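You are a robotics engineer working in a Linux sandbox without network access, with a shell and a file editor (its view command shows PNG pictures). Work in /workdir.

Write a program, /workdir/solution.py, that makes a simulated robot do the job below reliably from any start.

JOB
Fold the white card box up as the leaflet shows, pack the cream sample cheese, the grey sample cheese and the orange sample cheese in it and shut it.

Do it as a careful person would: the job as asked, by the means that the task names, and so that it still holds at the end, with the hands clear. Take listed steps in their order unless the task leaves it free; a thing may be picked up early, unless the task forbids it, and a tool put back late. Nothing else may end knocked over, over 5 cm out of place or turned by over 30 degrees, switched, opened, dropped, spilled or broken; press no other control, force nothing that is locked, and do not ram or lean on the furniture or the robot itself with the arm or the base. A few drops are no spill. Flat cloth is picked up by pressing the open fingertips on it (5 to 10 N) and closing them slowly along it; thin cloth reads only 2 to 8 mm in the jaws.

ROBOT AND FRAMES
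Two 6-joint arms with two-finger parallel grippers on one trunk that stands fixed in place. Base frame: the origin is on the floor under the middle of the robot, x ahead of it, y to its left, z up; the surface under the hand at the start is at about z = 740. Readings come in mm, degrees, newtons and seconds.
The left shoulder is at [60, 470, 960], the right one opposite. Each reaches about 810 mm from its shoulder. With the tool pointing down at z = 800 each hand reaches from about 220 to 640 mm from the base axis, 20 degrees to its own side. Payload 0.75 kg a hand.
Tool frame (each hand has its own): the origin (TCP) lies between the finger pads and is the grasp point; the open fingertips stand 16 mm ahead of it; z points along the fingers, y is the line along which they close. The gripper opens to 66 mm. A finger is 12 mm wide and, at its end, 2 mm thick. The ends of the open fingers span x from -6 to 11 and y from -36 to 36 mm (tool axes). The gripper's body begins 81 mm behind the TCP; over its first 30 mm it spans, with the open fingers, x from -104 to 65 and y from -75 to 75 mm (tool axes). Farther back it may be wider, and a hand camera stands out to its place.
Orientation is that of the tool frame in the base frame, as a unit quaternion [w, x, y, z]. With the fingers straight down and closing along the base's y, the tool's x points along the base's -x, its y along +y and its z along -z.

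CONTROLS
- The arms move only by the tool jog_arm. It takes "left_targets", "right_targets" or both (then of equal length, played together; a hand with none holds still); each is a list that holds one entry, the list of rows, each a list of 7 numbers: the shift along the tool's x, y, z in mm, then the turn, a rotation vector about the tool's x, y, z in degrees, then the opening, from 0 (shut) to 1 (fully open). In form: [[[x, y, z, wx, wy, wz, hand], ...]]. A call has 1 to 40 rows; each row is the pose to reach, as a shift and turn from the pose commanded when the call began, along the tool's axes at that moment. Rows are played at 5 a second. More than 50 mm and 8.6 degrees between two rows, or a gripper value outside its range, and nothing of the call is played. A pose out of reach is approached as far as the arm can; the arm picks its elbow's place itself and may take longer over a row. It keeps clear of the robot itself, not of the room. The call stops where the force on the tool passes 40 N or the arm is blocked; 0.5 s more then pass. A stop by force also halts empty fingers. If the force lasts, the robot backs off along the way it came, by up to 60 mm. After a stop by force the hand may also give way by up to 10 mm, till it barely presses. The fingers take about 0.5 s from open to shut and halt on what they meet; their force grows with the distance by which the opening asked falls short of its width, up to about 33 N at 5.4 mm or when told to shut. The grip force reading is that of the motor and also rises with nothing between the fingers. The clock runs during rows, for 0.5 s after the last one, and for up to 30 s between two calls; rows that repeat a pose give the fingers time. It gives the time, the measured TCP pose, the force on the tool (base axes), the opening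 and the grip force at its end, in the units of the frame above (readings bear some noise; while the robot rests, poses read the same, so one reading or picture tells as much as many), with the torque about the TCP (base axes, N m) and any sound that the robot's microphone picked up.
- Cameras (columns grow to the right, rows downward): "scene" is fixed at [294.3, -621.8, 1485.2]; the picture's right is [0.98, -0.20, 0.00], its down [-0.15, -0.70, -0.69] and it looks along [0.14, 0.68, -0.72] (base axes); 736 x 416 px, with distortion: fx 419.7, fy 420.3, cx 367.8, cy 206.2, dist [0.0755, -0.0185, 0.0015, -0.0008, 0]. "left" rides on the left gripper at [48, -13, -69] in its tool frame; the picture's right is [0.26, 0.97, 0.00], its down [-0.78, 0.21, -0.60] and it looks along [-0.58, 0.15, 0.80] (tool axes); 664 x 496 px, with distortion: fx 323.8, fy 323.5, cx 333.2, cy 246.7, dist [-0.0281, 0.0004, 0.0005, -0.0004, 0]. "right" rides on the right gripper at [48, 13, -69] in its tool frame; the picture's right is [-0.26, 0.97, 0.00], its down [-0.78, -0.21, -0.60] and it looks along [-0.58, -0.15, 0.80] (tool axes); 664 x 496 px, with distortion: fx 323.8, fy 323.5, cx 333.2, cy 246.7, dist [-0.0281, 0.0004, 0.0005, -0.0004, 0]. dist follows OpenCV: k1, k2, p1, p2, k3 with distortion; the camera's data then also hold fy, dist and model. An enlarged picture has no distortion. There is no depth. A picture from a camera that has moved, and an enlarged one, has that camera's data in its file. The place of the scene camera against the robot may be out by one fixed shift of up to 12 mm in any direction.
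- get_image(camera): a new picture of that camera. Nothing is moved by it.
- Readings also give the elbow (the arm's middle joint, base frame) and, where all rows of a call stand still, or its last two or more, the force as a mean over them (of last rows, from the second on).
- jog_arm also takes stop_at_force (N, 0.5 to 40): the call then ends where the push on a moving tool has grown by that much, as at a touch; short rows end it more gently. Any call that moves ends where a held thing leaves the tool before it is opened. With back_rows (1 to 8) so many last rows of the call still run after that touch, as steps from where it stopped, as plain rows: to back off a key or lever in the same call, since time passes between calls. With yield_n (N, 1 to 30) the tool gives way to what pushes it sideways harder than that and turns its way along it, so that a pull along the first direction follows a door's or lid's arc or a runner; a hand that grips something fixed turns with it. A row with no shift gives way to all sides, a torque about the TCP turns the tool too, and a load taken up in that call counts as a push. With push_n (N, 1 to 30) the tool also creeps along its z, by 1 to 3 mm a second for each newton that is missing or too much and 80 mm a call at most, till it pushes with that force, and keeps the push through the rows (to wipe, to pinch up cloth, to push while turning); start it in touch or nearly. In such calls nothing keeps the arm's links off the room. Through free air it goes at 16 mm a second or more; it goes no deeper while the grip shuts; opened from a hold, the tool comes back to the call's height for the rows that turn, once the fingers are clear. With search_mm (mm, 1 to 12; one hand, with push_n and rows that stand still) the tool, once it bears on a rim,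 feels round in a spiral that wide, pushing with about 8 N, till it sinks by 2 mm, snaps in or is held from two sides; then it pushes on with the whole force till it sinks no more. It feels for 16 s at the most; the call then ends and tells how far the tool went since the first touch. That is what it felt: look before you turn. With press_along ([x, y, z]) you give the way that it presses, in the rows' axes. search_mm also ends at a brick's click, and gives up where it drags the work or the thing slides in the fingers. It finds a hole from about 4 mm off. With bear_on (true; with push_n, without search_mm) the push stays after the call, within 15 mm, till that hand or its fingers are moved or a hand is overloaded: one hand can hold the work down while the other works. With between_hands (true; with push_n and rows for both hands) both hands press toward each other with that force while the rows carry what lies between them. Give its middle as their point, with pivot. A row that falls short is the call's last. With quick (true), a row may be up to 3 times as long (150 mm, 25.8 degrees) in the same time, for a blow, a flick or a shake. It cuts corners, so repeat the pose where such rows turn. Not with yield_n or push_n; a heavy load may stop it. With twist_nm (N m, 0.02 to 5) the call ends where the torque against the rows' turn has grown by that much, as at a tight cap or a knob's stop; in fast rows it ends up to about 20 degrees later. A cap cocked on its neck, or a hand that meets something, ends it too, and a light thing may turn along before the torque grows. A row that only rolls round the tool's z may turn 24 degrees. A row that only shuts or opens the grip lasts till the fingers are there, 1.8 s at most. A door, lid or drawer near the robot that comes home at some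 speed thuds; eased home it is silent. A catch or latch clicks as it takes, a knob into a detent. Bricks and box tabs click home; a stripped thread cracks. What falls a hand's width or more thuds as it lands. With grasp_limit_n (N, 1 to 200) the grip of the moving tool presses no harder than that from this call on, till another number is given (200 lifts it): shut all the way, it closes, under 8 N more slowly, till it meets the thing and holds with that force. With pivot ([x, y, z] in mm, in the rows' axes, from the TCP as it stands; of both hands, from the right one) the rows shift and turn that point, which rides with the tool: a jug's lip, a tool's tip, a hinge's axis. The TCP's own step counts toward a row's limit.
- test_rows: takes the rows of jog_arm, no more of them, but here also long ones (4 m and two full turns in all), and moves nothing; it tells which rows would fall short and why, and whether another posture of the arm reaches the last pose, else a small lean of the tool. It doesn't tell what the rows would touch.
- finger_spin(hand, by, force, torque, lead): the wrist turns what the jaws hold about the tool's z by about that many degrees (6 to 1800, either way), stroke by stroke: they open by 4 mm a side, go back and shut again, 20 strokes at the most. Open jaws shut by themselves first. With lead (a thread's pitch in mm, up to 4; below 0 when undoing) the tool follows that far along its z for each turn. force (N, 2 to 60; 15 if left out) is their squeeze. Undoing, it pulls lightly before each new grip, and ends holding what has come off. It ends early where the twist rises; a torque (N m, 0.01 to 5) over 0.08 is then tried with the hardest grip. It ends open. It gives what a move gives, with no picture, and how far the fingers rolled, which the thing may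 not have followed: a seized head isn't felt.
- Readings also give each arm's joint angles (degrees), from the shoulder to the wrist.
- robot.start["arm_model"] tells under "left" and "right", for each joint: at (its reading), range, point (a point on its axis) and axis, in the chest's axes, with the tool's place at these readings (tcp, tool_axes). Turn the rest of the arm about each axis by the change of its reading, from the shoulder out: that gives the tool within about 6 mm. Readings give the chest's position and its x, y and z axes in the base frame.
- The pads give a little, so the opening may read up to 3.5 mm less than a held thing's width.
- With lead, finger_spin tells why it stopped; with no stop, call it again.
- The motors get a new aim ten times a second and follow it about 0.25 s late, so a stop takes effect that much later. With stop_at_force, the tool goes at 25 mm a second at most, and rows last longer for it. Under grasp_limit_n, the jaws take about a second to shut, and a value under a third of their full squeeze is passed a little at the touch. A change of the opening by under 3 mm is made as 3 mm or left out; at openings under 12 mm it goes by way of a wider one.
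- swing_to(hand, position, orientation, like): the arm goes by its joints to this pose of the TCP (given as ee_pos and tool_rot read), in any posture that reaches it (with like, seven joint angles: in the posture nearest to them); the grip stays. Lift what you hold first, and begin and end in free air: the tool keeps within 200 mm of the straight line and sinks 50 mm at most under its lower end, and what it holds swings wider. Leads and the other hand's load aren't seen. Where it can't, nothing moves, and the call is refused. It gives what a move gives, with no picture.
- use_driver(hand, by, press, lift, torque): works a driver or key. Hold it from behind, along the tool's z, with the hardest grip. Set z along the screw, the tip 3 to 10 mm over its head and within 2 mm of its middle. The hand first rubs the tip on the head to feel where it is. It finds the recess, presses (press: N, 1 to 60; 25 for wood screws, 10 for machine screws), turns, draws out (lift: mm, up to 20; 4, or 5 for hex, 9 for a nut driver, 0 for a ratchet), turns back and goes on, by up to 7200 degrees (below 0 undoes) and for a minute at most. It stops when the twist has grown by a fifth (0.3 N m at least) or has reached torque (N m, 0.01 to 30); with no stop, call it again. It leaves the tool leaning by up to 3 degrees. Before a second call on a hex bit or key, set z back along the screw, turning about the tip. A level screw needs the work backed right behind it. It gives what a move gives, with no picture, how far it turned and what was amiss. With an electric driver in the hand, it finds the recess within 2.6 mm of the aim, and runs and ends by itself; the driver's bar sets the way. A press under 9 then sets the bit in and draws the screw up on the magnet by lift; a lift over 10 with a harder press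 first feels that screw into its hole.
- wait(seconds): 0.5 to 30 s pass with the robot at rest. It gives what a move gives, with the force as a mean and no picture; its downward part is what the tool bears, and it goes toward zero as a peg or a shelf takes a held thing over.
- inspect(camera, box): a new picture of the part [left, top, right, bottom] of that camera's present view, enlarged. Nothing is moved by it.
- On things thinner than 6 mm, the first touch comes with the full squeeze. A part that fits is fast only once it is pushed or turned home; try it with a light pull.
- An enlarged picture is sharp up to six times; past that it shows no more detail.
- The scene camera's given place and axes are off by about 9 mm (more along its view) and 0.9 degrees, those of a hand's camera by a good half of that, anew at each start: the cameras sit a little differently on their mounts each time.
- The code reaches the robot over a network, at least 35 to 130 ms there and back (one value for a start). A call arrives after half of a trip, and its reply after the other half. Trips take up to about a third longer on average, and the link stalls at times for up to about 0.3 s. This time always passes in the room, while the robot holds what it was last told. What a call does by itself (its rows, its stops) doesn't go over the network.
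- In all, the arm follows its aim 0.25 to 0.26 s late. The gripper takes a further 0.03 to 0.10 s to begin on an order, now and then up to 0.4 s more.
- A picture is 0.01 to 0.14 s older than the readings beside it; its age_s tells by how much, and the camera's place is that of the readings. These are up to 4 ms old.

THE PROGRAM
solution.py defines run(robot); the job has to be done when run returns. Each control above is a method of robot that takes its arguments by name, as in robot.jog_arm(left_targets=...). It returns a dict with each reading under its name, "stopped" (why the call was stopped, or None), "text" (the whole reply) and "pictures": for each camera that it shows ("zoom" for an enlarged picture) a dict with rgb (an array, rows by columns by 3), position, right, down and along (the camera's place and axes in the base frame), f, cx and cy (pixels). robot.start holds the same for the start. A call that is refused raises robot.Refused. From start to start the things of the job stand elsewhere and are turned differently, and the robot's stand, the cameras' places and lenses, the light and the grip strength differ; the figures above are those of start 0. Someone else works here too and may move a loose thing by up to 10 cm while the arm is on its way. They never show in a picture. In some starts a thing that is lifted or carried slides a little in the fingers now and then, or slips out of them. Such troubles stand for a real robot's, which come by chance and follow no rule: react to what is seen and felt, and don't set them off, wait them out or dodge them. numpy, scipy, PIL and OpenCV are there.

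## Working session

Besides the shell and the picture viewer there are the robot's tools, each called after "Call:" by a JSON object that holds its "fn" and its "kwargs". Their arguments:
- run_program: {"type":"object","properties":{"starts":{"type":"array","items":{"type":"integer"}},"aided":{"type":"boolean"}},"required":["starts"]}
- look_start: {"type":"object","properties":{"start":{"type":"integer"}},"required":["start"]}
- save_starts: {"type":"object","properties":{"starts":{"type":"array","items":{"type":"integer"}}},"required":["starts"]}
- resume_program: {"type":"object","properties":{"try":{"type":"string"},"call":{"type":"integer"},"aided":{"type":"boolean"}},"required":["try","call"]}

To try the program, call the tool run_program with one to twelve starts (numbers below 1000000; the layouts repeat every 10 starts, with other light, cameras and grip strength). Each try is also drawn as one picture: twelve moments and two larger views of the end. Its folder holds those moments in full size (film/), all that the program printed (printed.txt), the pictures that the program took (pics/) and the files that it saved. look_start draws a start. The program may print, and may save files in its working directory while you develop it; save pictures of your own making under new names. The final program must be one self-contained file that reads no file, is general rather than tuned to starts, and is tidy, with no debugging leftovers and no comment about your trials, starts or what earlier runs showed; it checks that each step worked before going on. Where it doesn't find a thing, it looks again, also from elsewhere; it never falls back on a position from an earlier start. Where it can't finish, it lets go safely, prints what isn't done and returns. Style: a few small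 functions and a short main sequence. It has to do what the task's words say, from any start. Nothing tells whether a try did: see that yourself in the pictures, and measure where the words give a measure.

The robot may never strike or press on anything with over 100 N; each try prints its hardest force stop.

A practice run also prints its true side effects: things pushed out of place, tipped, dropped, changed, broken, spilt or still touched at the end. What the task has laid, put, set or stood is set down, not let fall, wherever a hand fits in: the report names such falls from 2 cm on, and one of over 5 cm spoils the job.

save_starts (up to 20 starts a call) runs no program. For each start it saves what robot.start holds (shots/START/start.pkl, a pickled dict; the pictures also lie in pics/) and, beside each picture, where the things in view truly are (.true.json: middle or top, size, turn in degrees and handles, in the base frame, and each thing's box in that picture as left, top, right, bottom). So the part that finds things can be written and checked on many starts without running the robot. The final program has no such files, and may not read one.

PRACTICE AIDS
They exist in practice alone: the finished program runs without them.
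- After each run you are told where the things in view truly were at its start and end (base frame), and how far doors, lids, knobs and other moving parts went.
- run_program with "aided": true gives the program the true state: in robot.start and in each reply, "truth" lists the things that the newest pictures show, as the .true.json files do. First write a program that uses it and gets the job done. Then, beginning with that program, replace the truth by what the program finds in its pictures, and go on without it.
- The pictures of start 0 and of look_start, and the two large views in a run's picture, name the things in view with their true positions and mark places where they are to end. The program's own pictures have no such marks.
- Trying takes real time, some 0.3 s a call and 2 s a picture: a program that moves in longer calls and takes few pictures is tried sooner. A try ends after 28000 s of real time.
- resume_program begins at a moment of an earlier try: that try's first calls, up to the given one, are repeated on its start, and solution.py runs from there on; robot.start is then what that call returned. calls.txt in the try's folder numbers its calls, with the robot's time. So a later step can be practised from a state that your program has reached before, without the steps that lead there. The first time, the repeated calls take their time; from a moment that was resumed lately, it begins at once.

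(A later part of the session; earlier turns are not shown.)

```bash
cd /workdir && cat src/a_kin.py src/b_box.py src/c_vision.py
```

```text
"""Fold a pizza-style card box from its flat blank, pack three cheeses in it and shut it."""
import re
from contextlib import contextmanager, suppress
from functools import partial

import cv2
import numpy as np
from scipy.spatial.transform import Rotation

X, Y, Z = np.eye(3)
SIDES = ("left", "right")


class Failed(Exception):
    """A step could not be done."""


# ---------------------------------------------------------------- poses and arm kinematics

def unit(v):
    return np.asarray(v, float) / np.linalg.norm(v)


def unit_rows(v):
    return v / (np.linalg.norm(v, axis=-1, keepdims=True) + 1e-9)


def turn(axis, degrees, about=(0, 0, 0)):
    """4 x 4 turn about an axis through a point."""
    m = np.eye(4)
    k = np.array([[0, -axis[2], axis[1]], [axis[2], 0, -axis[0]], [-axis[1], axis[0], 0]])
    a = np.radians(degrees)
    m[:3, :3] += np.sin(a) * k + (1 - np.cos(a)) * k @ k
    m[:3, 3] = about - m[:3, :3] @ about
    return m


def motion(shift, rotvec=(0, 0, 0)):
    """4 x 4 pose from a shift (mm) and a rotation vector (degrees)."""
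    m = np.eye(4)
    m[:3, :3] = Rotation.from_rotvec(np.radians(rotvec)).as_matrix()
    m[:3, 3] = shift
    return m


def shift_and_turn(m):
    return np.r_[m[:3, 3], np.degrees(Rotation.from_matrix(m[:3, :3]).as_rotvec())]


def apply(m, points):
    return np.asarray(points, float) @ m[:3, :3].T + m[:3, 3]


SHOULDER = {"left": np.array([60., 470, 960]), "right": np.array([60., -470, 960])}
JOINT_SIGN = {"left": np.array([-1, 1, 1, -1, 1, -1]), "right": np.ones(6)}
UPPER_ARM, FOREARM, HAND = np.array([60., 0, 300]), 300.0, 199.7


def forward(side, q):
    """Tool pose at six joint angles."""
    q = q * JOINT_SIGN[side]
    return (motion(SHOULDER[side]) @ turn(Z, q[0]) @ turn(Y, q[1]) @ motion(UPPER_ARM)
            @ turn(Y, q[2] - 90) @ motion(FOREARM * X) @ turn(X, q[3]) @ turn(Y, q[4]) @ turn(X, q[5])
            @ motion(HAND * X) @ turn(Y, 90))


def inverse(side, pose):
    """Joint angles for a tool pose (elbow up, wrist bent down); None if it is out of reach."""
    w = pose[:3, 3] - HAND * pose[:3, 2] - SHOULDER[side]
    flat, span, upper = np.hypot(w[0], w[1]), np.linalg.norm(w), np.linalg.norm(UPPER_ARM)
    if span > upper + FOREARM - 3:
        return None
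    rise = np.arctan2(w[2], flat) + np.arccos((upper ** 2 + span ** 2 - FOREARM ** 2) / (2 * upper * span))
    dip = np.degrees(np.arctan2(upper * np.sin(rise) - w[2], flat - upper * np.cos(rise)))
    heading = np.degrees(np.arctan2(w[1], w[0]))
    shoulder = np.degrees(np.arctan2(UPPER_ARM[2], UPPER_ARM[0]) - rise)
    wrist = (turn(Z, heading) @ turn(Y, dip)).T[:3, :3] @ (pose @ turn(Y, -90))[:3, :3]
    q = np.r_[heading, shoulder, dip - shoulder + 90, Rotation.from_matrix(wrist).as_euler("XYX", degrees=True)]
    return q * JOINT_SIGN[side] if q[1] < 67 and q[4] < 123 and max(abs(q[3]), abs(q[5])) < 171 else None



def jacobian(side, q, tip=(0, 0, 0)):
    """Shift (mm) of a point of the tool and turn (radians) per radian of each joint, in base axes."""
    now, columns = forward(side, q), []
    for step in np.eye(6) * 0.01:
        then = forward(side, q + step)
        spin = Rotation.from_matrix(then[:3, :3] @ now[:3, :3].T).as_rotvec()
        columns.append(np.r_[apply(then, tip) - apply(now, tip), spin] / np.radians(0.01))
    return np.array(columns).T

# ---------------------------------------------------------------- the box as hinged panels
# Box frame: origin in the middle of the floor panel, y toward the double front wall, z up.

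def both_halves(half):
    return half + [(-x, y) for x, y in half[::-1]]


def panel_table():
    """name: (parent, point on the crease, axis that folds it inward, outline on the flat blank)."""
    table = {
        "floor": (None, None, None, both_halves([(76.5, 81.5), (76.5, -81.5)])),
        "front": ("floor", (0, 81.5, 0), X, both_halves([(78, 130.5), (78, 86.6), (76.5, 81.5)])),
        "rim": ("front", (0, 130.5, 0), X, both_halves([(74, 137.5), (74, 130.5)])),
        "inner": ("rim", (0, 137.5, 0), X, both_halves([(24.6, 184.6), (26.4, 187.6), (57.5, 187.6), (60, 184.6),
                                                        (70.7, 184.6), (74.3, 137.5)])),
        "back": ("floor", (0, -81.5, 0), -X, both_halves([(77, -81.5), (77, -130.5)])),
        "lid": ("back", (0, -130.5, 0), -X, both_halves([(73.2, -130.5), (73.2, -283.5)])),
        "flap": ("lid", (0, -283.5, 0), -X, both_halves([(67.7, -283.5), (56.1, -325.2)])),
    }
    for s in (1, -1):
        for name, parent, crease, axis, outline in (
            ("side", "floor", (76.5, 0), -s * Y, [(76.5, 78.4), (126, 78.4), (126, -78.4), (76.5, -78.4)]),
            ("front ear", ("side", s), (0, 78.4), X,
             [(79.7, 78.4), (79.7, 138.5), (113.4, 138.5), (124, 118.4), (124, 78.4)]),
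            ("back ear", ("side", s), (0, -78.4), -X,
             [(79.7, -78.4), (124, -78.4), (124, -114.4), (113.9, -134.7), (79.7, -134.7)]),
            ("wing", "lid", (71.7, 0), -s * Y, [(73.2, -136.9), (81, -138.4), (89.9, -144.2), (97.3, -153.3),
                                                (105.9, -166.8), (113.7, -182), (113.7, -261.4), (73.2, -277.4)]),
        ):
            table[name, s] = (parent, (s * crease[0], crease[1], 0), axis, [(s * x, y) for x, y in outline[::s]])
    return table


PANELS = panel_table()
FOLDS = list(PANELS)[1:]
HALF_CARD = 1.5
SLOTS = [[(a, 77.3), (a, 73.1), (b, 73.1), (b, 77.3)] for a, b in ((23.9, 60.8), (-60.8, -23.9))]


def box_pose(state):
    x, y, z, tip_x, tip_y, yaw = state["box"]
    return motion((x, y, z)) @ turn(Z, yaw) @ turn(X, tip_x) @ turn(Y, tip_y)


def panel_poses(folds, root=np.eye(4)):
    """Where each panel's part of the flat blank has gone, at these fold angles."""
    poses = {"floor": root}
    for name, angle in zip(FOLDS, folds):
        parent, point, axis, _ = PANELS[name]
        poses[name] = poses[parent] @ turn(axis, angle, point)
    return poses


def outline_samples(step=4):
    """Points along all panel borders: place, outward normal, panel, and the panel across a crease (or -1)."""
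    names, found = list(PANELS), []
    outlines = [(i, PANELS[name][3]) for i, name in enumerate(names)] + [(0, slot) for slot in SLOTS]
    for i, outline in outlines:
        for a, b in zip(np.array(outline), np.roll(outline, -1, 0)):
            length = np.linalg.norm(b - a)
            normal = np.array([a[1] - b[1], b[0] - a[0]]) / length
            count = int(length / step) if length > 6 else 0
            for t in (np.arange(count) + 0.5) / max(count, 1):
                p = a + t * (b - a)
                across = [j for j, name in enumerate(names) if j != i and cv2.pointPolygonTest(
                    np.float32(PANELS[name][3]), tuple(p + 0.5 * normal), False) > 0]
                found.append((*p, 0, *normal, 0, i, across[0] if across else -1))
    found = np.array(found)
    return found[:, :3], found[:, 3:6], found[:, 6].astype(int), found[:, 7].astype(int)


def half_planes(outline):
    """A matrix that takes x, y, 1 to the distances outside each side of the outline's hull."""
    hull = cv2.convexHull(np.float32(outline))[:, 0]
    normals = unit_rows((np.roll(hull, -1, 0) - hull) @ [[0, -1], [1, 0]])
    return np.c_[normals, -(normals * hull).sum(1)].T


EDGE_POINT, EDGE_NORMAL, EDGE_PANEL, EDGE_ACROSS = outline_samples()
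HULLS = [half_planes(outline) for *_, outline in PANELS.values()]


def on_panels(state, points, panels):
    """Base-frame places of points given on the flat blank."""
    poses = np.array(list(panel_poses(state["folds"], box_pose(state)).values()))[panels]
    return np.einsum("nij,nj->ni", poses[:, :3, :3], points) + poses[:, :3, 3]


def visible_edges(state, eye):
    """Border points that stand out as seen from eye: flat places, outward normals, panels, and which are lit."""
    poses = panel_poses(state["folds"], box_pose(state))
    eyes = np.array([apply(np.linalg.inv(m), eye) for m in poses.values()])
    facing = np.sign(eyes[:, 2])
    points = EDGE_POINT + np.outer(facing[EDGE_PANEL], HALF_CARD * Z)
    crease = EDGE_ACROSS >= 0
    points[crease] += EDGE_NORMAL[crease] * HALF_CARD * 0.7
    sight = unit_rows(eyes[EDGE_PANEL] - points)
    light = facing * [m[2, 2] for m in poses.values()]
    ridge = (facing[EDGE_PANEL] < 0) & ((facing[EDGE_ACROSS] > 0) | (light[EDGE_PANEL] > light[EDGE_ACROSS] + 0.6))
    keep = (abs(sight[:, 2]) > 0.15) & (~crease | ridge)
    world = on_panels(state, points, EDGE_PANEL)
    for i, m in enumerate(poses.values()):
        local = (world - m[:3, 3]) @ m[:3, :3]
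        behind = np.flatnonzero(keep & (local[:, 2] * facing[i] < 0) & (EDGE_PANEL != i) & (EDGE_ACROSS != i))
        local = local[behind]
        hit = local + (eyes[i] - local) * (local[:, 2] / (local[:, 2] - eyes[i, 2]))[:, None]
        keep[behind] = (hit[:, :2] @ HULLS[i][:2] + HULLS[i][2]).max(1) > 2
    return points[keep], EDGE_NORMAL[keep], EDGE_PANEL[keep], light[EDGE_PANEL[keep]] > 0.8


# ---------------------------------------------------------------- cameras and model fitting
# A state holds the box pose, the fold angles and the errors of the robot's own figures:
# per arm six joint offsets and a shoulder shift, per camera a shift, a turn and a focal error.

TABLE_Z = 740.0


def first_state():
    state = {"box": np.array([420, 0, TABLE_Z + HALF_CARD, 0, 0, 0]), "folds": np.zeros(len(FOLDS))}
    state.update({side + " arm": np.zeros(9) for side in SIDES})
    state.update({name: np.zeros(7) for name in (*SIDES, "scene")})
    return state


def arm_error(state, side, q):
    """The motion that takes the tool from where it is read to where it is."""
    error = state[side + " arm"]
    return motion(error[6:]) @ forward(side, q + error[:6]) @ np.linalg.inv(forward(side, q))


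class View:
    """One picture, with its camera and the edge images that the fits use."""

    def __init__(self, name, picture, q=None):
        self.name, self.q, self.lens, self.slopes = name, q, picture, {}
        self.pose = np.eye(4)
        self.pose[:3] = np.column_stack([picture[k] for k in ("right", "down", "along", "position")])
        self.rgb = picture["rgb"].astype(np.float32)
        self.white = np.log(self.rgb[..., 2] + 20)
        self.wood = np.log(self.rgb[..., 0] + 20) - self.white
        smooth = cv2.GaussianBlur(self.rgb, (0, 0), 1)
        dark = smooth.max(2) < (0.52 if q is None else 0.42) * np.percentile(smooth[..., 2], 95)
        dark = cv2.morphologyEx(dark.astype(np.uint8), cv2.MORPH_OPEN, np.ones((9, 9)))
        self.clear = np.zeros(dark.shape, np.float32)
        self.clear[4:-4, 4:-4] = 1 - cv2.dilate(dark, np.ones((9, 9)))[4:-4, 4:-4]

    def camera(self, state):
        pose = self.pose @ motion(state[self.name][:3], state[self.name][3:6])
        return pose if self.q is None else arm_error(state, self.name, self.q) @ pose

    def project(self, state, points):
        p = apply(np.linalg.inv(self.camera(state)), points)
        x, y = (np.clip(p[..., i] / np.maximum(p[..., 2], 1), -2, 2) for i in (0, 1))
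        k1, k2, p1, p2, k3 = self.lens.get("dist", np.zeros(5))
        r = np.minimum(x * x + y * y, 3)
        s = 1 + r * (k1 + r * (k2 + r * k3)) + state[self.name][6] / 100
        x, y = x * s + 2 * p1 * x * y + p2 * (r + 2 * x * x), y * s + p1 * (r + 2 * y * y) + 2 * p2 * x * y
        return np.stack([self.lens["cx"] + self.lens["f"] * x,
                         self.lens["cy"] + self.lens.get("fy", self.lens["f"]) * y], -1)

    def edges(self, state):
        """The model's visible border points, their panels, pixels and outward normals, and which are lit."""
        points, normals, panels, lit = visible_edges(state, self.camera(state)[:3, 3])
        at, out, along = (self.project(state, on_panels(state, p, panels))
                          for p in (points, points + normals, points + np.cross(Z, normals)))
        across = unit_rows((along - at) @ [[0, 1], [-1, 0]])
        return points, panels, at, across * np.sign(((out - at) * across).sum(1))[:, None], lit

    def drop(self, image, blur, pixels, normals):
        """How steeply an image falls along the normals at these pixels."""
        if (image, blur) not in self.slopes:
            smooth = cv2.GaussianBlur(getattr(self, image), (0, 0), blur)
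            self.slopes[image, blur] = np.dstack([cv2.Sobel(smooth, -1, *d) * self.clear * blur / 8
                                                  for d in ((1, 0), (0, 1))])
        return -(sample(self.slopes[image, blur], pixels) * normals).sum(-1)

    def match(self, state, reach):
        """For each border point the card edge within reach pixels: points, panels, pixels, normals, found."""
        points, panels, at, normals, _ = self.edges(state)
        steps = np.arange(-reach, reach + 0.01, 0.25)
        pixels = at[:, None] + steps[:, None] * normals[:, None]
        drop = self.drop("white", max(0.8, reach / 8), pixels, normals[:, None])
        best = (np.minimum(drop, 0.1 + 0.1 * drop) * (1 - 0.5 * (steps / reach) ** 2)).argmax(1)
        index = np.arange(len(at))
        found = (drop[index, best] > 0.03) & (best > 0) & (best < len(steps) - 1)
        seen = sample(self.clear, at[:, None])[:, 0] > 0.9
        return [a[seen] for a in (points, panels, pixels[index, best] - 0.3 * normals, normals, found)]


def sample(image, pixels):
    if not pixels.size:
        return np.zeros(pixels.shape[:2] + image.shape[2:])
    return cv2.remap(image, np.float32(pixels), None, cv2.INTER_LINEAR)


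def fit(state, views, spread, prior=None, reaches=(14, 9, 6, 4, 2.5, 2.5)):
    """Fit the entries of the state that have a spread to the card's edges; also gives their covariance."""
    prior = prior or state
    free = [(key, i, s) for key, sd in spread.items() for i, s in enumerate(sd) if s > 0]

    def moved(change):
        new = {key: value.copy() for key, value in state.items()}
        for (key, i, _), d in zip(free, change):
            new[key][i] += d
        return new

    stiffness = np.diag([s ** -2.0 for _, _, s in free])
    for reach in reaches:
        blocks = []
        for view in views:
            *matches, found = view.match(state, reach)
            points, panels, pixels, normals = (a[found] for a in matches)
            world = on_panels(state, points, panels)

            def misfit(s, key=None):
                at = view.project(s, on_panels(s, points, panels) if key in ("box", "folds") else world)
                return ((at - pixels) * normals).sum(1)

            now = misfit(state)
            blocks.append(np.column_stack([now] + [
                (misfit(moved(d), key) - now) / 0.01 if key.split()[0] in ("box", "folds", view.name) else 0 * now
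                for d, (key, _, _) in zip(np.eye(len(free)) * 0.01, free)]))
        misfits, slopes = np.vstack(blocks)[:, 0], np.vstack(blocks)[:, 1:]
        pull = stiffness @ [prior[key][i] - state[key][i] for key, i, _ in free]
        change = np.zeros(len(free))
        for _ in range(6):
            weight = 0.25 / (1 + ((misfits + slopes @ change) / (reach / 4)) ** 2)
            information = slopes.T @ (slopes * weight[:, None]) + stiffness
            change = np.linalg.solve(information, pull - slopes.T @ (weight * misfits))
        state = moved(change)
    return state, np.linalg.inv(information)


def agreement(state, views, panels=None):
    """Share of the model's border points in clear view that lie on an edge, and how many those are."""
    hits = []
    for view in views:
        _, on, _, _, found = view.match(state, 2.5)
        hits += [f for f, i in zip(found, on) if panels is None or list(PANELS)[i] in panels]
    return (np.mean(hits) if hits else 0.0), int(np.sum(hits))


def outline_score(view, pixels, normals, blur):
    """How well each set of pixels follows a card edge against the wooden table."""
    white = view.drop("white", blur, pixels, normals)
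    wood = -view.drop("wood", blur, pixels, normals)
    return np.clip(np.minimum(white, wood), 0, 0.06).sum(1)


def search_box(state, views, reach, swing):
    """Try places within reach mm and turns within swing degrees; gives the state that suits the pictures best."""
    steps = np.arange(-reach, reach + 1, 6.0)
    shifts = np.array([(x, y, 0) for x in steps for y in steps])
    best = (-1, None)
    for yaw in np.arange(-swing, swing + 1, 3):
        trial, score = dict(state, box=state["box"] + [0, 0, 0, 0, 0, yaw]), 0
        for view in views:
            points, panels, _, normals, _ = (a[::5] for a in view.edges(trial))
            pixels = view.project(trial, on_panels(trial, points, panels) + shifts[:, None])
            blur = 2.5 * view.lens["f"] / np.linalg.norm(view.pose[:3, 3] - state["box"][:3])
            score += outline_score(view, pixels, normals, np.clip(blur, 1.5, 5))
        if score.max() > best[0]:
            best = (score.max(), dict(trial, box=trial["box"] + np.r_[shifts[score.argmax()], 0, 0, 0]))
    return best[1]


def search_wrist(state, view):
    """Coarse turn of a wrist that brings the model onto the blank in its camera's picture."""
    steps = np.arange(-48, 49, 3.0)
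    shifts = np.array([(x, y) for x in steps for y in steps])
    best = (-1, None)
    for roll in range(-6, 7, 2):
        trial = dict(state, **{view.name: state[view.name] + [0, 0, 0, 0, 0, roll, 0]})
        _, _, at, normals, _ = view.edges(trial)
        score = outline_score(view, at[::2] + shifts[:, None], normals[::2], 3)
        if score.max() > best[0]:
            x, y = np.degrees(shifts[score.argmax()] / view.lens["f"]) * 0.85
            best = (score.max(), dict(state, **{view.name: trial[view.name] + [0, 0, 0, y, -x, 0, 0]}))
    return best[1]
```

```bash
cd /workdir && cat src/d_move.py src/e_calib.py src/e_look.py
```

```text
# ---------------------------------------------------------------- moving the hands

FULL_OPENING = 66.0
STICTION = np.array([0.25, 0.9, 0.55, 0.25, 0.27, 0.5])  # degrees by which each joint trails its aim
SAG = np.array([0, 1.25, 0.35, 0, 0.2, 0])  # degrees by which each joint hangs below its aim
STIFFNESS = np.array([60, 290, 250, 20, 40, 12])  # N m per radian


class Aim:
    """A tool pose given by where a point of the tool goes, with an opening and a force to exert there."""

    def __init__(self, point, pointing, closing, tip=(3, 0, 16), opening=None, push=(0, 0, 0)):
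        z = unit(pointing)
        y = unit(closing - z * (z @ closing))
        self.pose = np.eye(4)
        self.pose[:3, :3] = np.column_stack([np.cross(y, z), y, z])
        self.pose[:3, 3] = point - self.pose[:3, :3] @ tip
        self.tip, self.opening, self.push = tip, opening, push


def between(a, b, t):
    step = shift_and_turn(np.linalg.inv(a) @ b) * t
    return a @ motion(step[:3], step[3:])


class Hand:
    """One arm: where it was last aimed, and which way its joints' friction is loaded."""

    def __init__(self, side):
        self.side = side
        self.command = None
        self.row = np.r_[np.zeros(6), FULL_OPENING, np.zeros(6)]  # joint angles, opening, joint preload
        self.lag = np.zeros(6)

    def restart(self, command, q):
        self.command, self.row, self.lag = command, np.r_[q, self.row[6], np.zeros(6)], np.zeros(6)


class Rig:
    """The robot, with what it has learned about itself and the box."""

    def __init__(self, robot):
        self.robot, self.reading = robot, robot.start
        self.state = first_state()
        self.hands = {side: Hand(side) for side in SIDES}

    def joints(self, side):
        return np.delete(self.reading[side + "_joint angles"], 2)

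    def read_pose(self, side):
        w, x, y, z = self.reading[side + "_tool_rot"]
        return motion(self.reading[side + "_ee_pos"], Rotation.from_quat([x, y, z, w]).as_rotvec(degrees=True))

    def pose(self, side):
        """Where the tool truly is."""
        return arm_error(self.state, side, self.joints(side)) @ self.read_pose(side)

    def goal(self, side):
        """Where the tool is meant to be."""
        error = self.state[side + " arm"]
        return motion(error[6:]) @ forward(side, self.hands[side].row[:6] + error[:6])

    def solve(self, side, pose):
        """Joint readings at which the tool is truly at this pose, or None."""
        error = self.state[side + " arm"]
        q = inverse(side, motion(-error[6:]) @ pose)
        return None if q is None else q - error[:6]

    def reach(self, side, aim):
        """An aim's pose and joint readings; at the edge of its reach the hand leans a little about its tip."""
        tip = apply(aim.pose, aim.tip)
        for lean in np.arange(0, 5, 0.5):
            pose = turn(unit(np.cross(Z, SHOULDER[side] - tip)), lean, tip) @ aim.pose
            if self.solve(side, pose) is not None:
                return pose, self.solve(side, pose)
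        raise Failed(f"the {side} hand cannot reach {tip.round()}")

    def swing(self, side, q):
        """Go to a posture by the joints; after this the commanded pose is known exactly."""
        pose = forward(side, q - SAG)
        x, y, z, w = Rotation.from_matrix(pose[:3, :3]).as_quat()
        self.hands[side].restart(pose, q)
        self.reading = self.robot.swing_to(hand=side, position=pose[:3, 3].tolist(), orientation=[w, x, y, z],
                                           like=np.insert(q, 2, 0).tolist())

    def plan(self, side, aims, speed):
        """Rows of joint angles, opening and joint preload, in one list per aim."""
        row, pose, legs = self.hands[side].row, self.goal(side), []
        for aim in aims:
            target, q = self.reach(side, aim)
            torque = jacobian(side, q, aim.tip)[:3].T @ aim.push / 1000
            end = np.r_[q, row[6] if aim.opening is None else aim.opening, np.degrees(torque / STIFFNESS)]
            step = shift_and_turn(np.linalg.inv(pose) @ target)
            count = int(1 + max(np.linalg.norm(step[:3]) * 5 / speed,
                                max(np.linalg.norm(step[3:]) / 6.5, abs(q - row[:6]).max() / 10) / max(speed / 200, 1)))
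            leg = np.linspace(row, end, count + 1)
            for i in range(1, count):
                straight = self.solve(side, between(pose, target, i / count))
                leg[i, :6] = np.nan if straight is None else straight
            if not abs(np.diff(leg[:, :6], axis=0)).max() < 25:
                leg = np.linspace(row, end, 2 * count + 1)
            legs.append(leg)
            row, pose = end, target
        return legs

    def move(self, speed=200, options=None, **paths):
        """Take one or both hands through their aims, in step with each other."""
        legs = {side: self.plan(side, path, speed) for side, path in paths.items()}
        tracks = {side: [self.hands[side].row] for side in legs}
        for i in range(max(map(len, legs.values()))):
            count = max(len(leg[i]) - 1 for leg in legs.values() if i < len(leg))
            for side, track in tracks.items():
                leg = legs[side][i] if i < len(legs[side]) else np.array([track[-1]] * 2)
                at = np.arange(1, count + 1) / count * (len(leg) - 1)
                track += list(np.array([np.interp(at, range(len(leg)), column) for column in leg.T]).T)
        self.play({side: self.commands(side, track[1:]) for side, track in tracks.items()}, **(options or {}))
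        for side in paths:
            free = self.goal(side)[2, 3] > TABLE_Z + 70 and not self.hands[side].row[7:].any()
            if free and np.linalg.norm((self.pose(side) - self.goal(side))[:3, 3]) > 24:
                raise Failed(f"the {side} hand is off its course")

    def commands(self, side, track):
        """Commanded poses that lead each joint by its friction, sag and preload, so that it follows the track."""
        hand, commands = self.hands[side], []
        for row in track:
            hand.lag = np.clip(hand.lag + (row[:6] - hand.row[:6]) * 2, -STICTION, STICTION)
            hand.row = row
            commands.append((forward(side, row[:6] + row[7:] + hand.lag - SAG), row[6] / FULL_OPENING))
        return commands

    def play(self, aims, **options):
        """Send commanded poses in calls of 40 rows; card that slips out of a loose grip is no reason to stop."""
        aims = self.in_short_rows(aims)
        rows, done = {}, 40
        for side, poses in aims.items():
            back = np.linalg.inv(self.hands[side].command)
            rows[side + "_targets"] = [[[*shift_and_turn(back @ pose).tolist(), float(np.clip(opening, 0, 1))]
                                        for pose, opening in poses[:done]]]
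            self.hands[side].command = poses[:done][-1][0]
        self.reading = self.robot.jog_arm(**rows, **options)
        stop = self.reading["stopped"]
        if stop and "left the tool" in stop:
            done = min([done, *map(int, re.findall(r"row (\d+)", stop))])
            for side in aims:
                self.hands[side].command = forward(side, self.joints(side) - SAG)
        elif stop or "out of reach" in self.reading["text"]:
            raise Failed(f"the arm was stopped: {stop or 'out of reach'}")
        if len(poses) > done:
            self.play({side: poses[done:] for side, poses in aims.items()}, **options)

    def rise(self, side):
        """Ease off, let go, lift a hand straight up, and learn its commanded pose anew."""
        with suppress(self.robot.Refused):
            self.swing(side, self.joints(side))
        wider = 30 if self.reading[side + "_finger_force"] > 8 else 8
        now, opening = self.pose(side), min(self.reading[side + "_gripper_width"] + wider, FULL_OPENING)
        homeward = unit(SHOULDER[side] - now[:3, 3])
        lifts = [motion(h * Z + (h > 70) * 20 * homeward) @ now for h in (0, 0, 0, 30, 60, 120)]
        track = [np.r_[q, opening, np.zeros(6)] for q in (self.solve(side, pose) for pose in lifts) if q is not None]
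        if track and now[2, 3] < TABLE_Z + 200:
            self.play({side: self.commands(side, track)})
        self.swing(side, self.hands[side].row[:6])

    def in_short_rows(self, aims):
        """Split rows that are longer than a call allows."""
        short, last = {side: [] for side in aims}, {side: self.hands[side].command for side in aims}
        for row in zip(*aims.values()):
            steps = [shift_and_turn(np.linalg.inv(last[side]) @ pose) for side, (pose, _) in zip(aims, row)]
            count = int(1 + max(max(np.linalg.norm(s[:3]) / 48, np.linalg.norm(s[3:]) / 8.3) for s in steps))
            for side, (pose, opening) in zip(aims, row):
                short[side] += [(between(last[side], pose, (i + 1) / count), opening) for i in range(count)]
                last[side] = pose
        return short

    def view(self, name, part=None):
        """A new picture of a camera, or an enlarged part of it."""
        if part is None:
            picture = self.robot.get_image(camera=name)["pictures"][name]
        else:
            picture = self.robot.inspect(camera=name, box=part)["pictures"]["zoom"]
        return View(name, picture, self.joints(name) if name in SIDES else None)

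    def scene_view(self, middle, radius):
        """The scene camera's enlarged picture of what lies within radius mm of a point."""
        whole = View("scene", self.robot.start["pictures"]["scene"])
        ring = [middle + radius * np.array([np.cos(a), np.sin(a), 0]) for a in np.arange(0, 6.3, 0.5)]
        pixels, size = whole.project(self.state, np.array(ring)), whole.rgb.shape[1::-1]
        low, high = np.clip(pixels.min(0), 0, np.subtract(size, 20)), np.clip(pixels.max(0), 20, size)
        return self.view("scene", [int(v) for v in (*low, *high)])


def let_go(rig):
    """Open both hands and lift them clear of the table; the one that pins the card goes last."""
    for side in sorted(SIDES, key=lambda side: -apply(rig.pose(side), 16 * Z)[2]):
        for _ in range(3):
            with suppress(Failed, rig.robot.Refused):
                rig.rise(side)
                break


@contextmanager
def one_try(rig):
    """Whatever goes wrong in here ends with the hands clear, ready for another try."""
    try:
        yield
    except (Failed, rig.robot.Refused) as why:
        print("Hitch:", why)
        let_go(rig)

# ---------------------------------------------------------------- finding the box, calibrating on it

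OUTWARD = {"left": 1, "right": -1}
BOX_LOOSE = [30, 30, 0, 0, 0, 10]
ARM_SPREAD = [1.5, 1.5, 1.5, 2.5, 2, 2.5, 1.5, 1.5, 1.5]
CAMERA_SPREAD = [6, 6, 6, 0.6, 0.6, 0.6, 0.4]


def leaning(side, point, lean=0.0, sway=0.0, roll=0.0):
    """Fingertips at point, leaning away from the shoulder, swayed sideways and rolled about the fingers."""
    away = np.subtract(point, SHOULDER[side])
    m = turn(Z, np.degrees(np.arctan2(away[1], away[0]))) @ turn(Y, -lean) @ turn(X, sway) @ turn(Z, -roll)
    return Aim(np.asarray(point, float), -m[:3, 2], m[:3, 1])


def rest_pose(side, outward=40):
    """Beside the table, turned outward by so many degrees."""
    return leaning(side, SHOULDER[side] + apply(turn(Z, OUTWARD[side] * outward), (230, 0, 30)))


def overview(rig, middle, radius):
    """The scene camera's picture of the table, with the arm on that camera's side turned out of its sight."""
    side = "left" if rig.robot.start["pictures"]["scene"]["position"][1] > 0 else "right"
    rig.move(300, **{side: [rest_pose(side, outward) for outward in (40, 75, 110)]})
    view = rig.scene_view(middle, radius)
    rig.move(300, **{side: [rest_pose(side, outward) for outward in (75, 40)]})
    return view


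def watch_pose(side, point, height=260, swerve=0):
    """Above and short of a point on the table, or swerved round it, with the hand's camera looking at it."""
    toward = (SHOULDER[side] - point) * (1, 1, 0)
    short = min(175, np.linalg.norm(toward) - 150)
    for angle in np.linspace(swerve, 0, 5):
        back = apply(turn(Z, -OUTWARD[side] * angle), short * unit(toward))
        aim = leaning(side, np.r_[(point + back)[:2], TABLE_Z + height], short / 5 - 21, 0, OUTWARD[side] * angle * 1.45)
        if inverse(side, motion(-20 * unit(toward)) @ aim.pose) is not None:
            break
    aim.opening = FULL_OPENING
    return aim


def survey_poses(rig, side):
    """Varied postures from which the wrist camera sees the blank."""
    s, poses = OUTWARD[side], []
    for x, y, height, lean, sway, roll in ((-60, 60, 170, 15, 0, 0), (-40, 60, 100, 10, 20, 60),
                                           (-80, 40, 130, 35, -20, 70), (-20, 80, 90, 5, -20, 0),
                                           (-60, 40, 110, 35, 15, -40), (0, 90, 150, 10, -10, -70),
                                           (-90, 60, 90, 0, 20, -50)):
        point = np.array([rig.state["box"][0] + x, rig.state["box"][1] - 50 + s * (y + 30), TABLE_Z + height])
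        for _ in range(30):
            pose = leaning(side, point, lean, s * sway, -s * roll)
            if inverse(side, motion(15 * unit(point - SHOULDER[side])) @ pose.pose) is not None:
                poses.append(pose)
                break
            point = point + 10 * unit((SHOULDER[side] - point) * [1, 1, 0])
    return poses


def calibrate(rig):
    """Find the flat blank and fit the errors of cameras and arms to its outline."""
    def check(views):
        if min(agreement(rig.state, [view])[0] for view in views) < 0.5:
            raise Failed("the blank was not found, or was moved meanwhile")

    rig.state = first_state()
    for side in SIDES:
        rig.swing(side, inverse(side, rest_pose(side).pose))
    scene, spread = overview(rig, rig.state["box"][:3], 520), {"box": BOX_LOOSE, "scene": CAMERA_SPREAD}
    rig.state, _ = fit(search_box(rig.state, [scene], 180, 45), [scene], spread, reaches=(6, 4, 2.5, 2.5))
    prior, middle = dict(first_state(), box=rig.state["box"]), apply(box_pose(rig.state), (0, -70, 0))
    views = [overview(rig, middle, 260)]
    for side in SIDES:
        spread.update({side: CAMERA_SPREAD, side + " arm": ARM_SPREAD})
        for i, pose in enumerate(survey_poses(rig, side)):
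            rig.move(**{side: [pose]})
            views.append(rig.view(side))
            if i == 0:
                rig.state, _ = fit(search_wrist(rig.state, views[-1]), views[-1:], {side: [30, 30, 30, 5, 5, 5]})
            rig.state, _ = fit(rig.state, views, spread, prior, reaches=(14, 7, 4, 2.5))
            check(views)
        rig.move(**{side: [rest_pose(side)]})
    check([overview(rig, middle, 260)])


# ---------------------------------------------------------------- keeping track of the box

WRIST_PLAY = [1, 1, 1, 0.4, 0.4, 0.4]
DOUBT = 35.0  # evidence that a fold needs to be believed at an unexpected angle


def fold(state, name):
    return state["folds"][FOLDS.index(name)]


def with_folds(state, angles):
    return dict(state, folds=np.array([angles.get(name, now) for name, now in zip(FOLDS, state["folds"])], float))


def evidence(state, views):
    """Border points of the model that lie on an edge, less those that do not; shaded card may be the darker side."""
    total = 0.0
    for view in views:
        _, _, at, normals, lit = view.edges(state)
        steps = np.arange(-2, 2.1, 1)
        drop = view.drop("white", 1, at[:, None] + steps[:, None] * normals[:, None], normals[:, None])
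        strength = np.clip(np.where(lit[:, None], drop, abs(drop)) / 0.04, 0, 1) * (1 - 0.08 * steps ** 2)
        total += (strength.max(1, initial=0) - 0.45) @ sample(view.clear, at[:, None])[:, 0]
    return total


def scan_folds(state, views, names):
    """Try all angles of these panels, one panel after the other, and take those that suit the pictures far better."""
    for name in names:
        best = max((with_folds(state, {name: angle}) for angle in range(0, 121, 3)), key=lambda s: evidence(s, views))
        if evidence(best, views) > evidence(state, views) + DOUBT:
            state = best
    return state


def fit_box(state, views, prior, reaches):
    spread = {"box": BOX_LOOSE, "folds": [3] * len(FOLDS), "left": WRIST_PLAY, "right": WRIST_PLAY}
    return fit(state, views, spread, dict(prior, box=state["box"], folds=state["folds"]), reaches)[0]


def find_box(state, views, expected, reach):
    """The state that suits the pictures best, with the box within reach mm of where it was."""
    guesses = [fit_box(search_box(guess, views, reach, reach // 12 * 3), views, state, (8, 5, 3, 2.5))
               for guess in (with_folds(state, expected), state)[:1 + bool(expected)]]
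    best = max(guesses, key=lambda s: evidence(s, views))
    return fit_box(scan_folds(best, views, expected), views, state, (4, 2.5))


def update_box(rig, views, expected):
    """Fit the box's place and the folds expected to change, searching ever wider; tells whether that worked."""
    results = []
    for reach in (0, 36, 132):
        results.append(find_box(rig.state, views, expected, reach))
        if agreement(results[-1], views)[0] > 0.76:
            break
    best = max(results, key=lambda s: evidence(s, views))
    share, count = agreement(best, views)
    if share < 0.58 or count < 60:
        return False
    rig.state = with_folds(dict(rig.state, box=best["box"]), {name: fold(best, name) for name in expected})
    return True


def box_middle(state):
    return apply(box_pose(state), (0, -60, 20))


def glance(rig):
    """Look from where the hands are, and make sure that the box is still where they are aimed."""
    before = rig.state["box"]
    update_box(rig, [rig.scene_view(box_middle(rig.state), 300), rig.view("left"), rig.view("right")], {})
    if np.any(abs(rig.state["box"] - before) > (10, 10, 1, 1, 1, 6)):
        raise Failed("the box has moved")


def survey(rig, expected=None):
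    """Stand back and find the box and its folds, above all those of the panels just worked on; gives the views."""
    for aside, height, radius in ((0, 260, 300), (0, 300, 420), (60, 330, 420), (-60, 330, 420)):
        with one_try(rig):
            views = []
            for swerve in (60, 0):
                rig.move(**{side: [watch_pose(side, apply(box_pose(rig.state), (aside, y, 0)), height, swerve)]
                            for side, y in (("left", 40), ("right", -120))})
                views += [rig.view(side) for side in SIDES]
            views.insert(0, overview(rig, box_middle(rig.state), radius))
            for side in SIDES:
                rig.swing(side, rig.hands[side].row[:6])
            if update_box(rig, views, expected or {}):
                return views
    raise Failed("the box is not to be seen")
```

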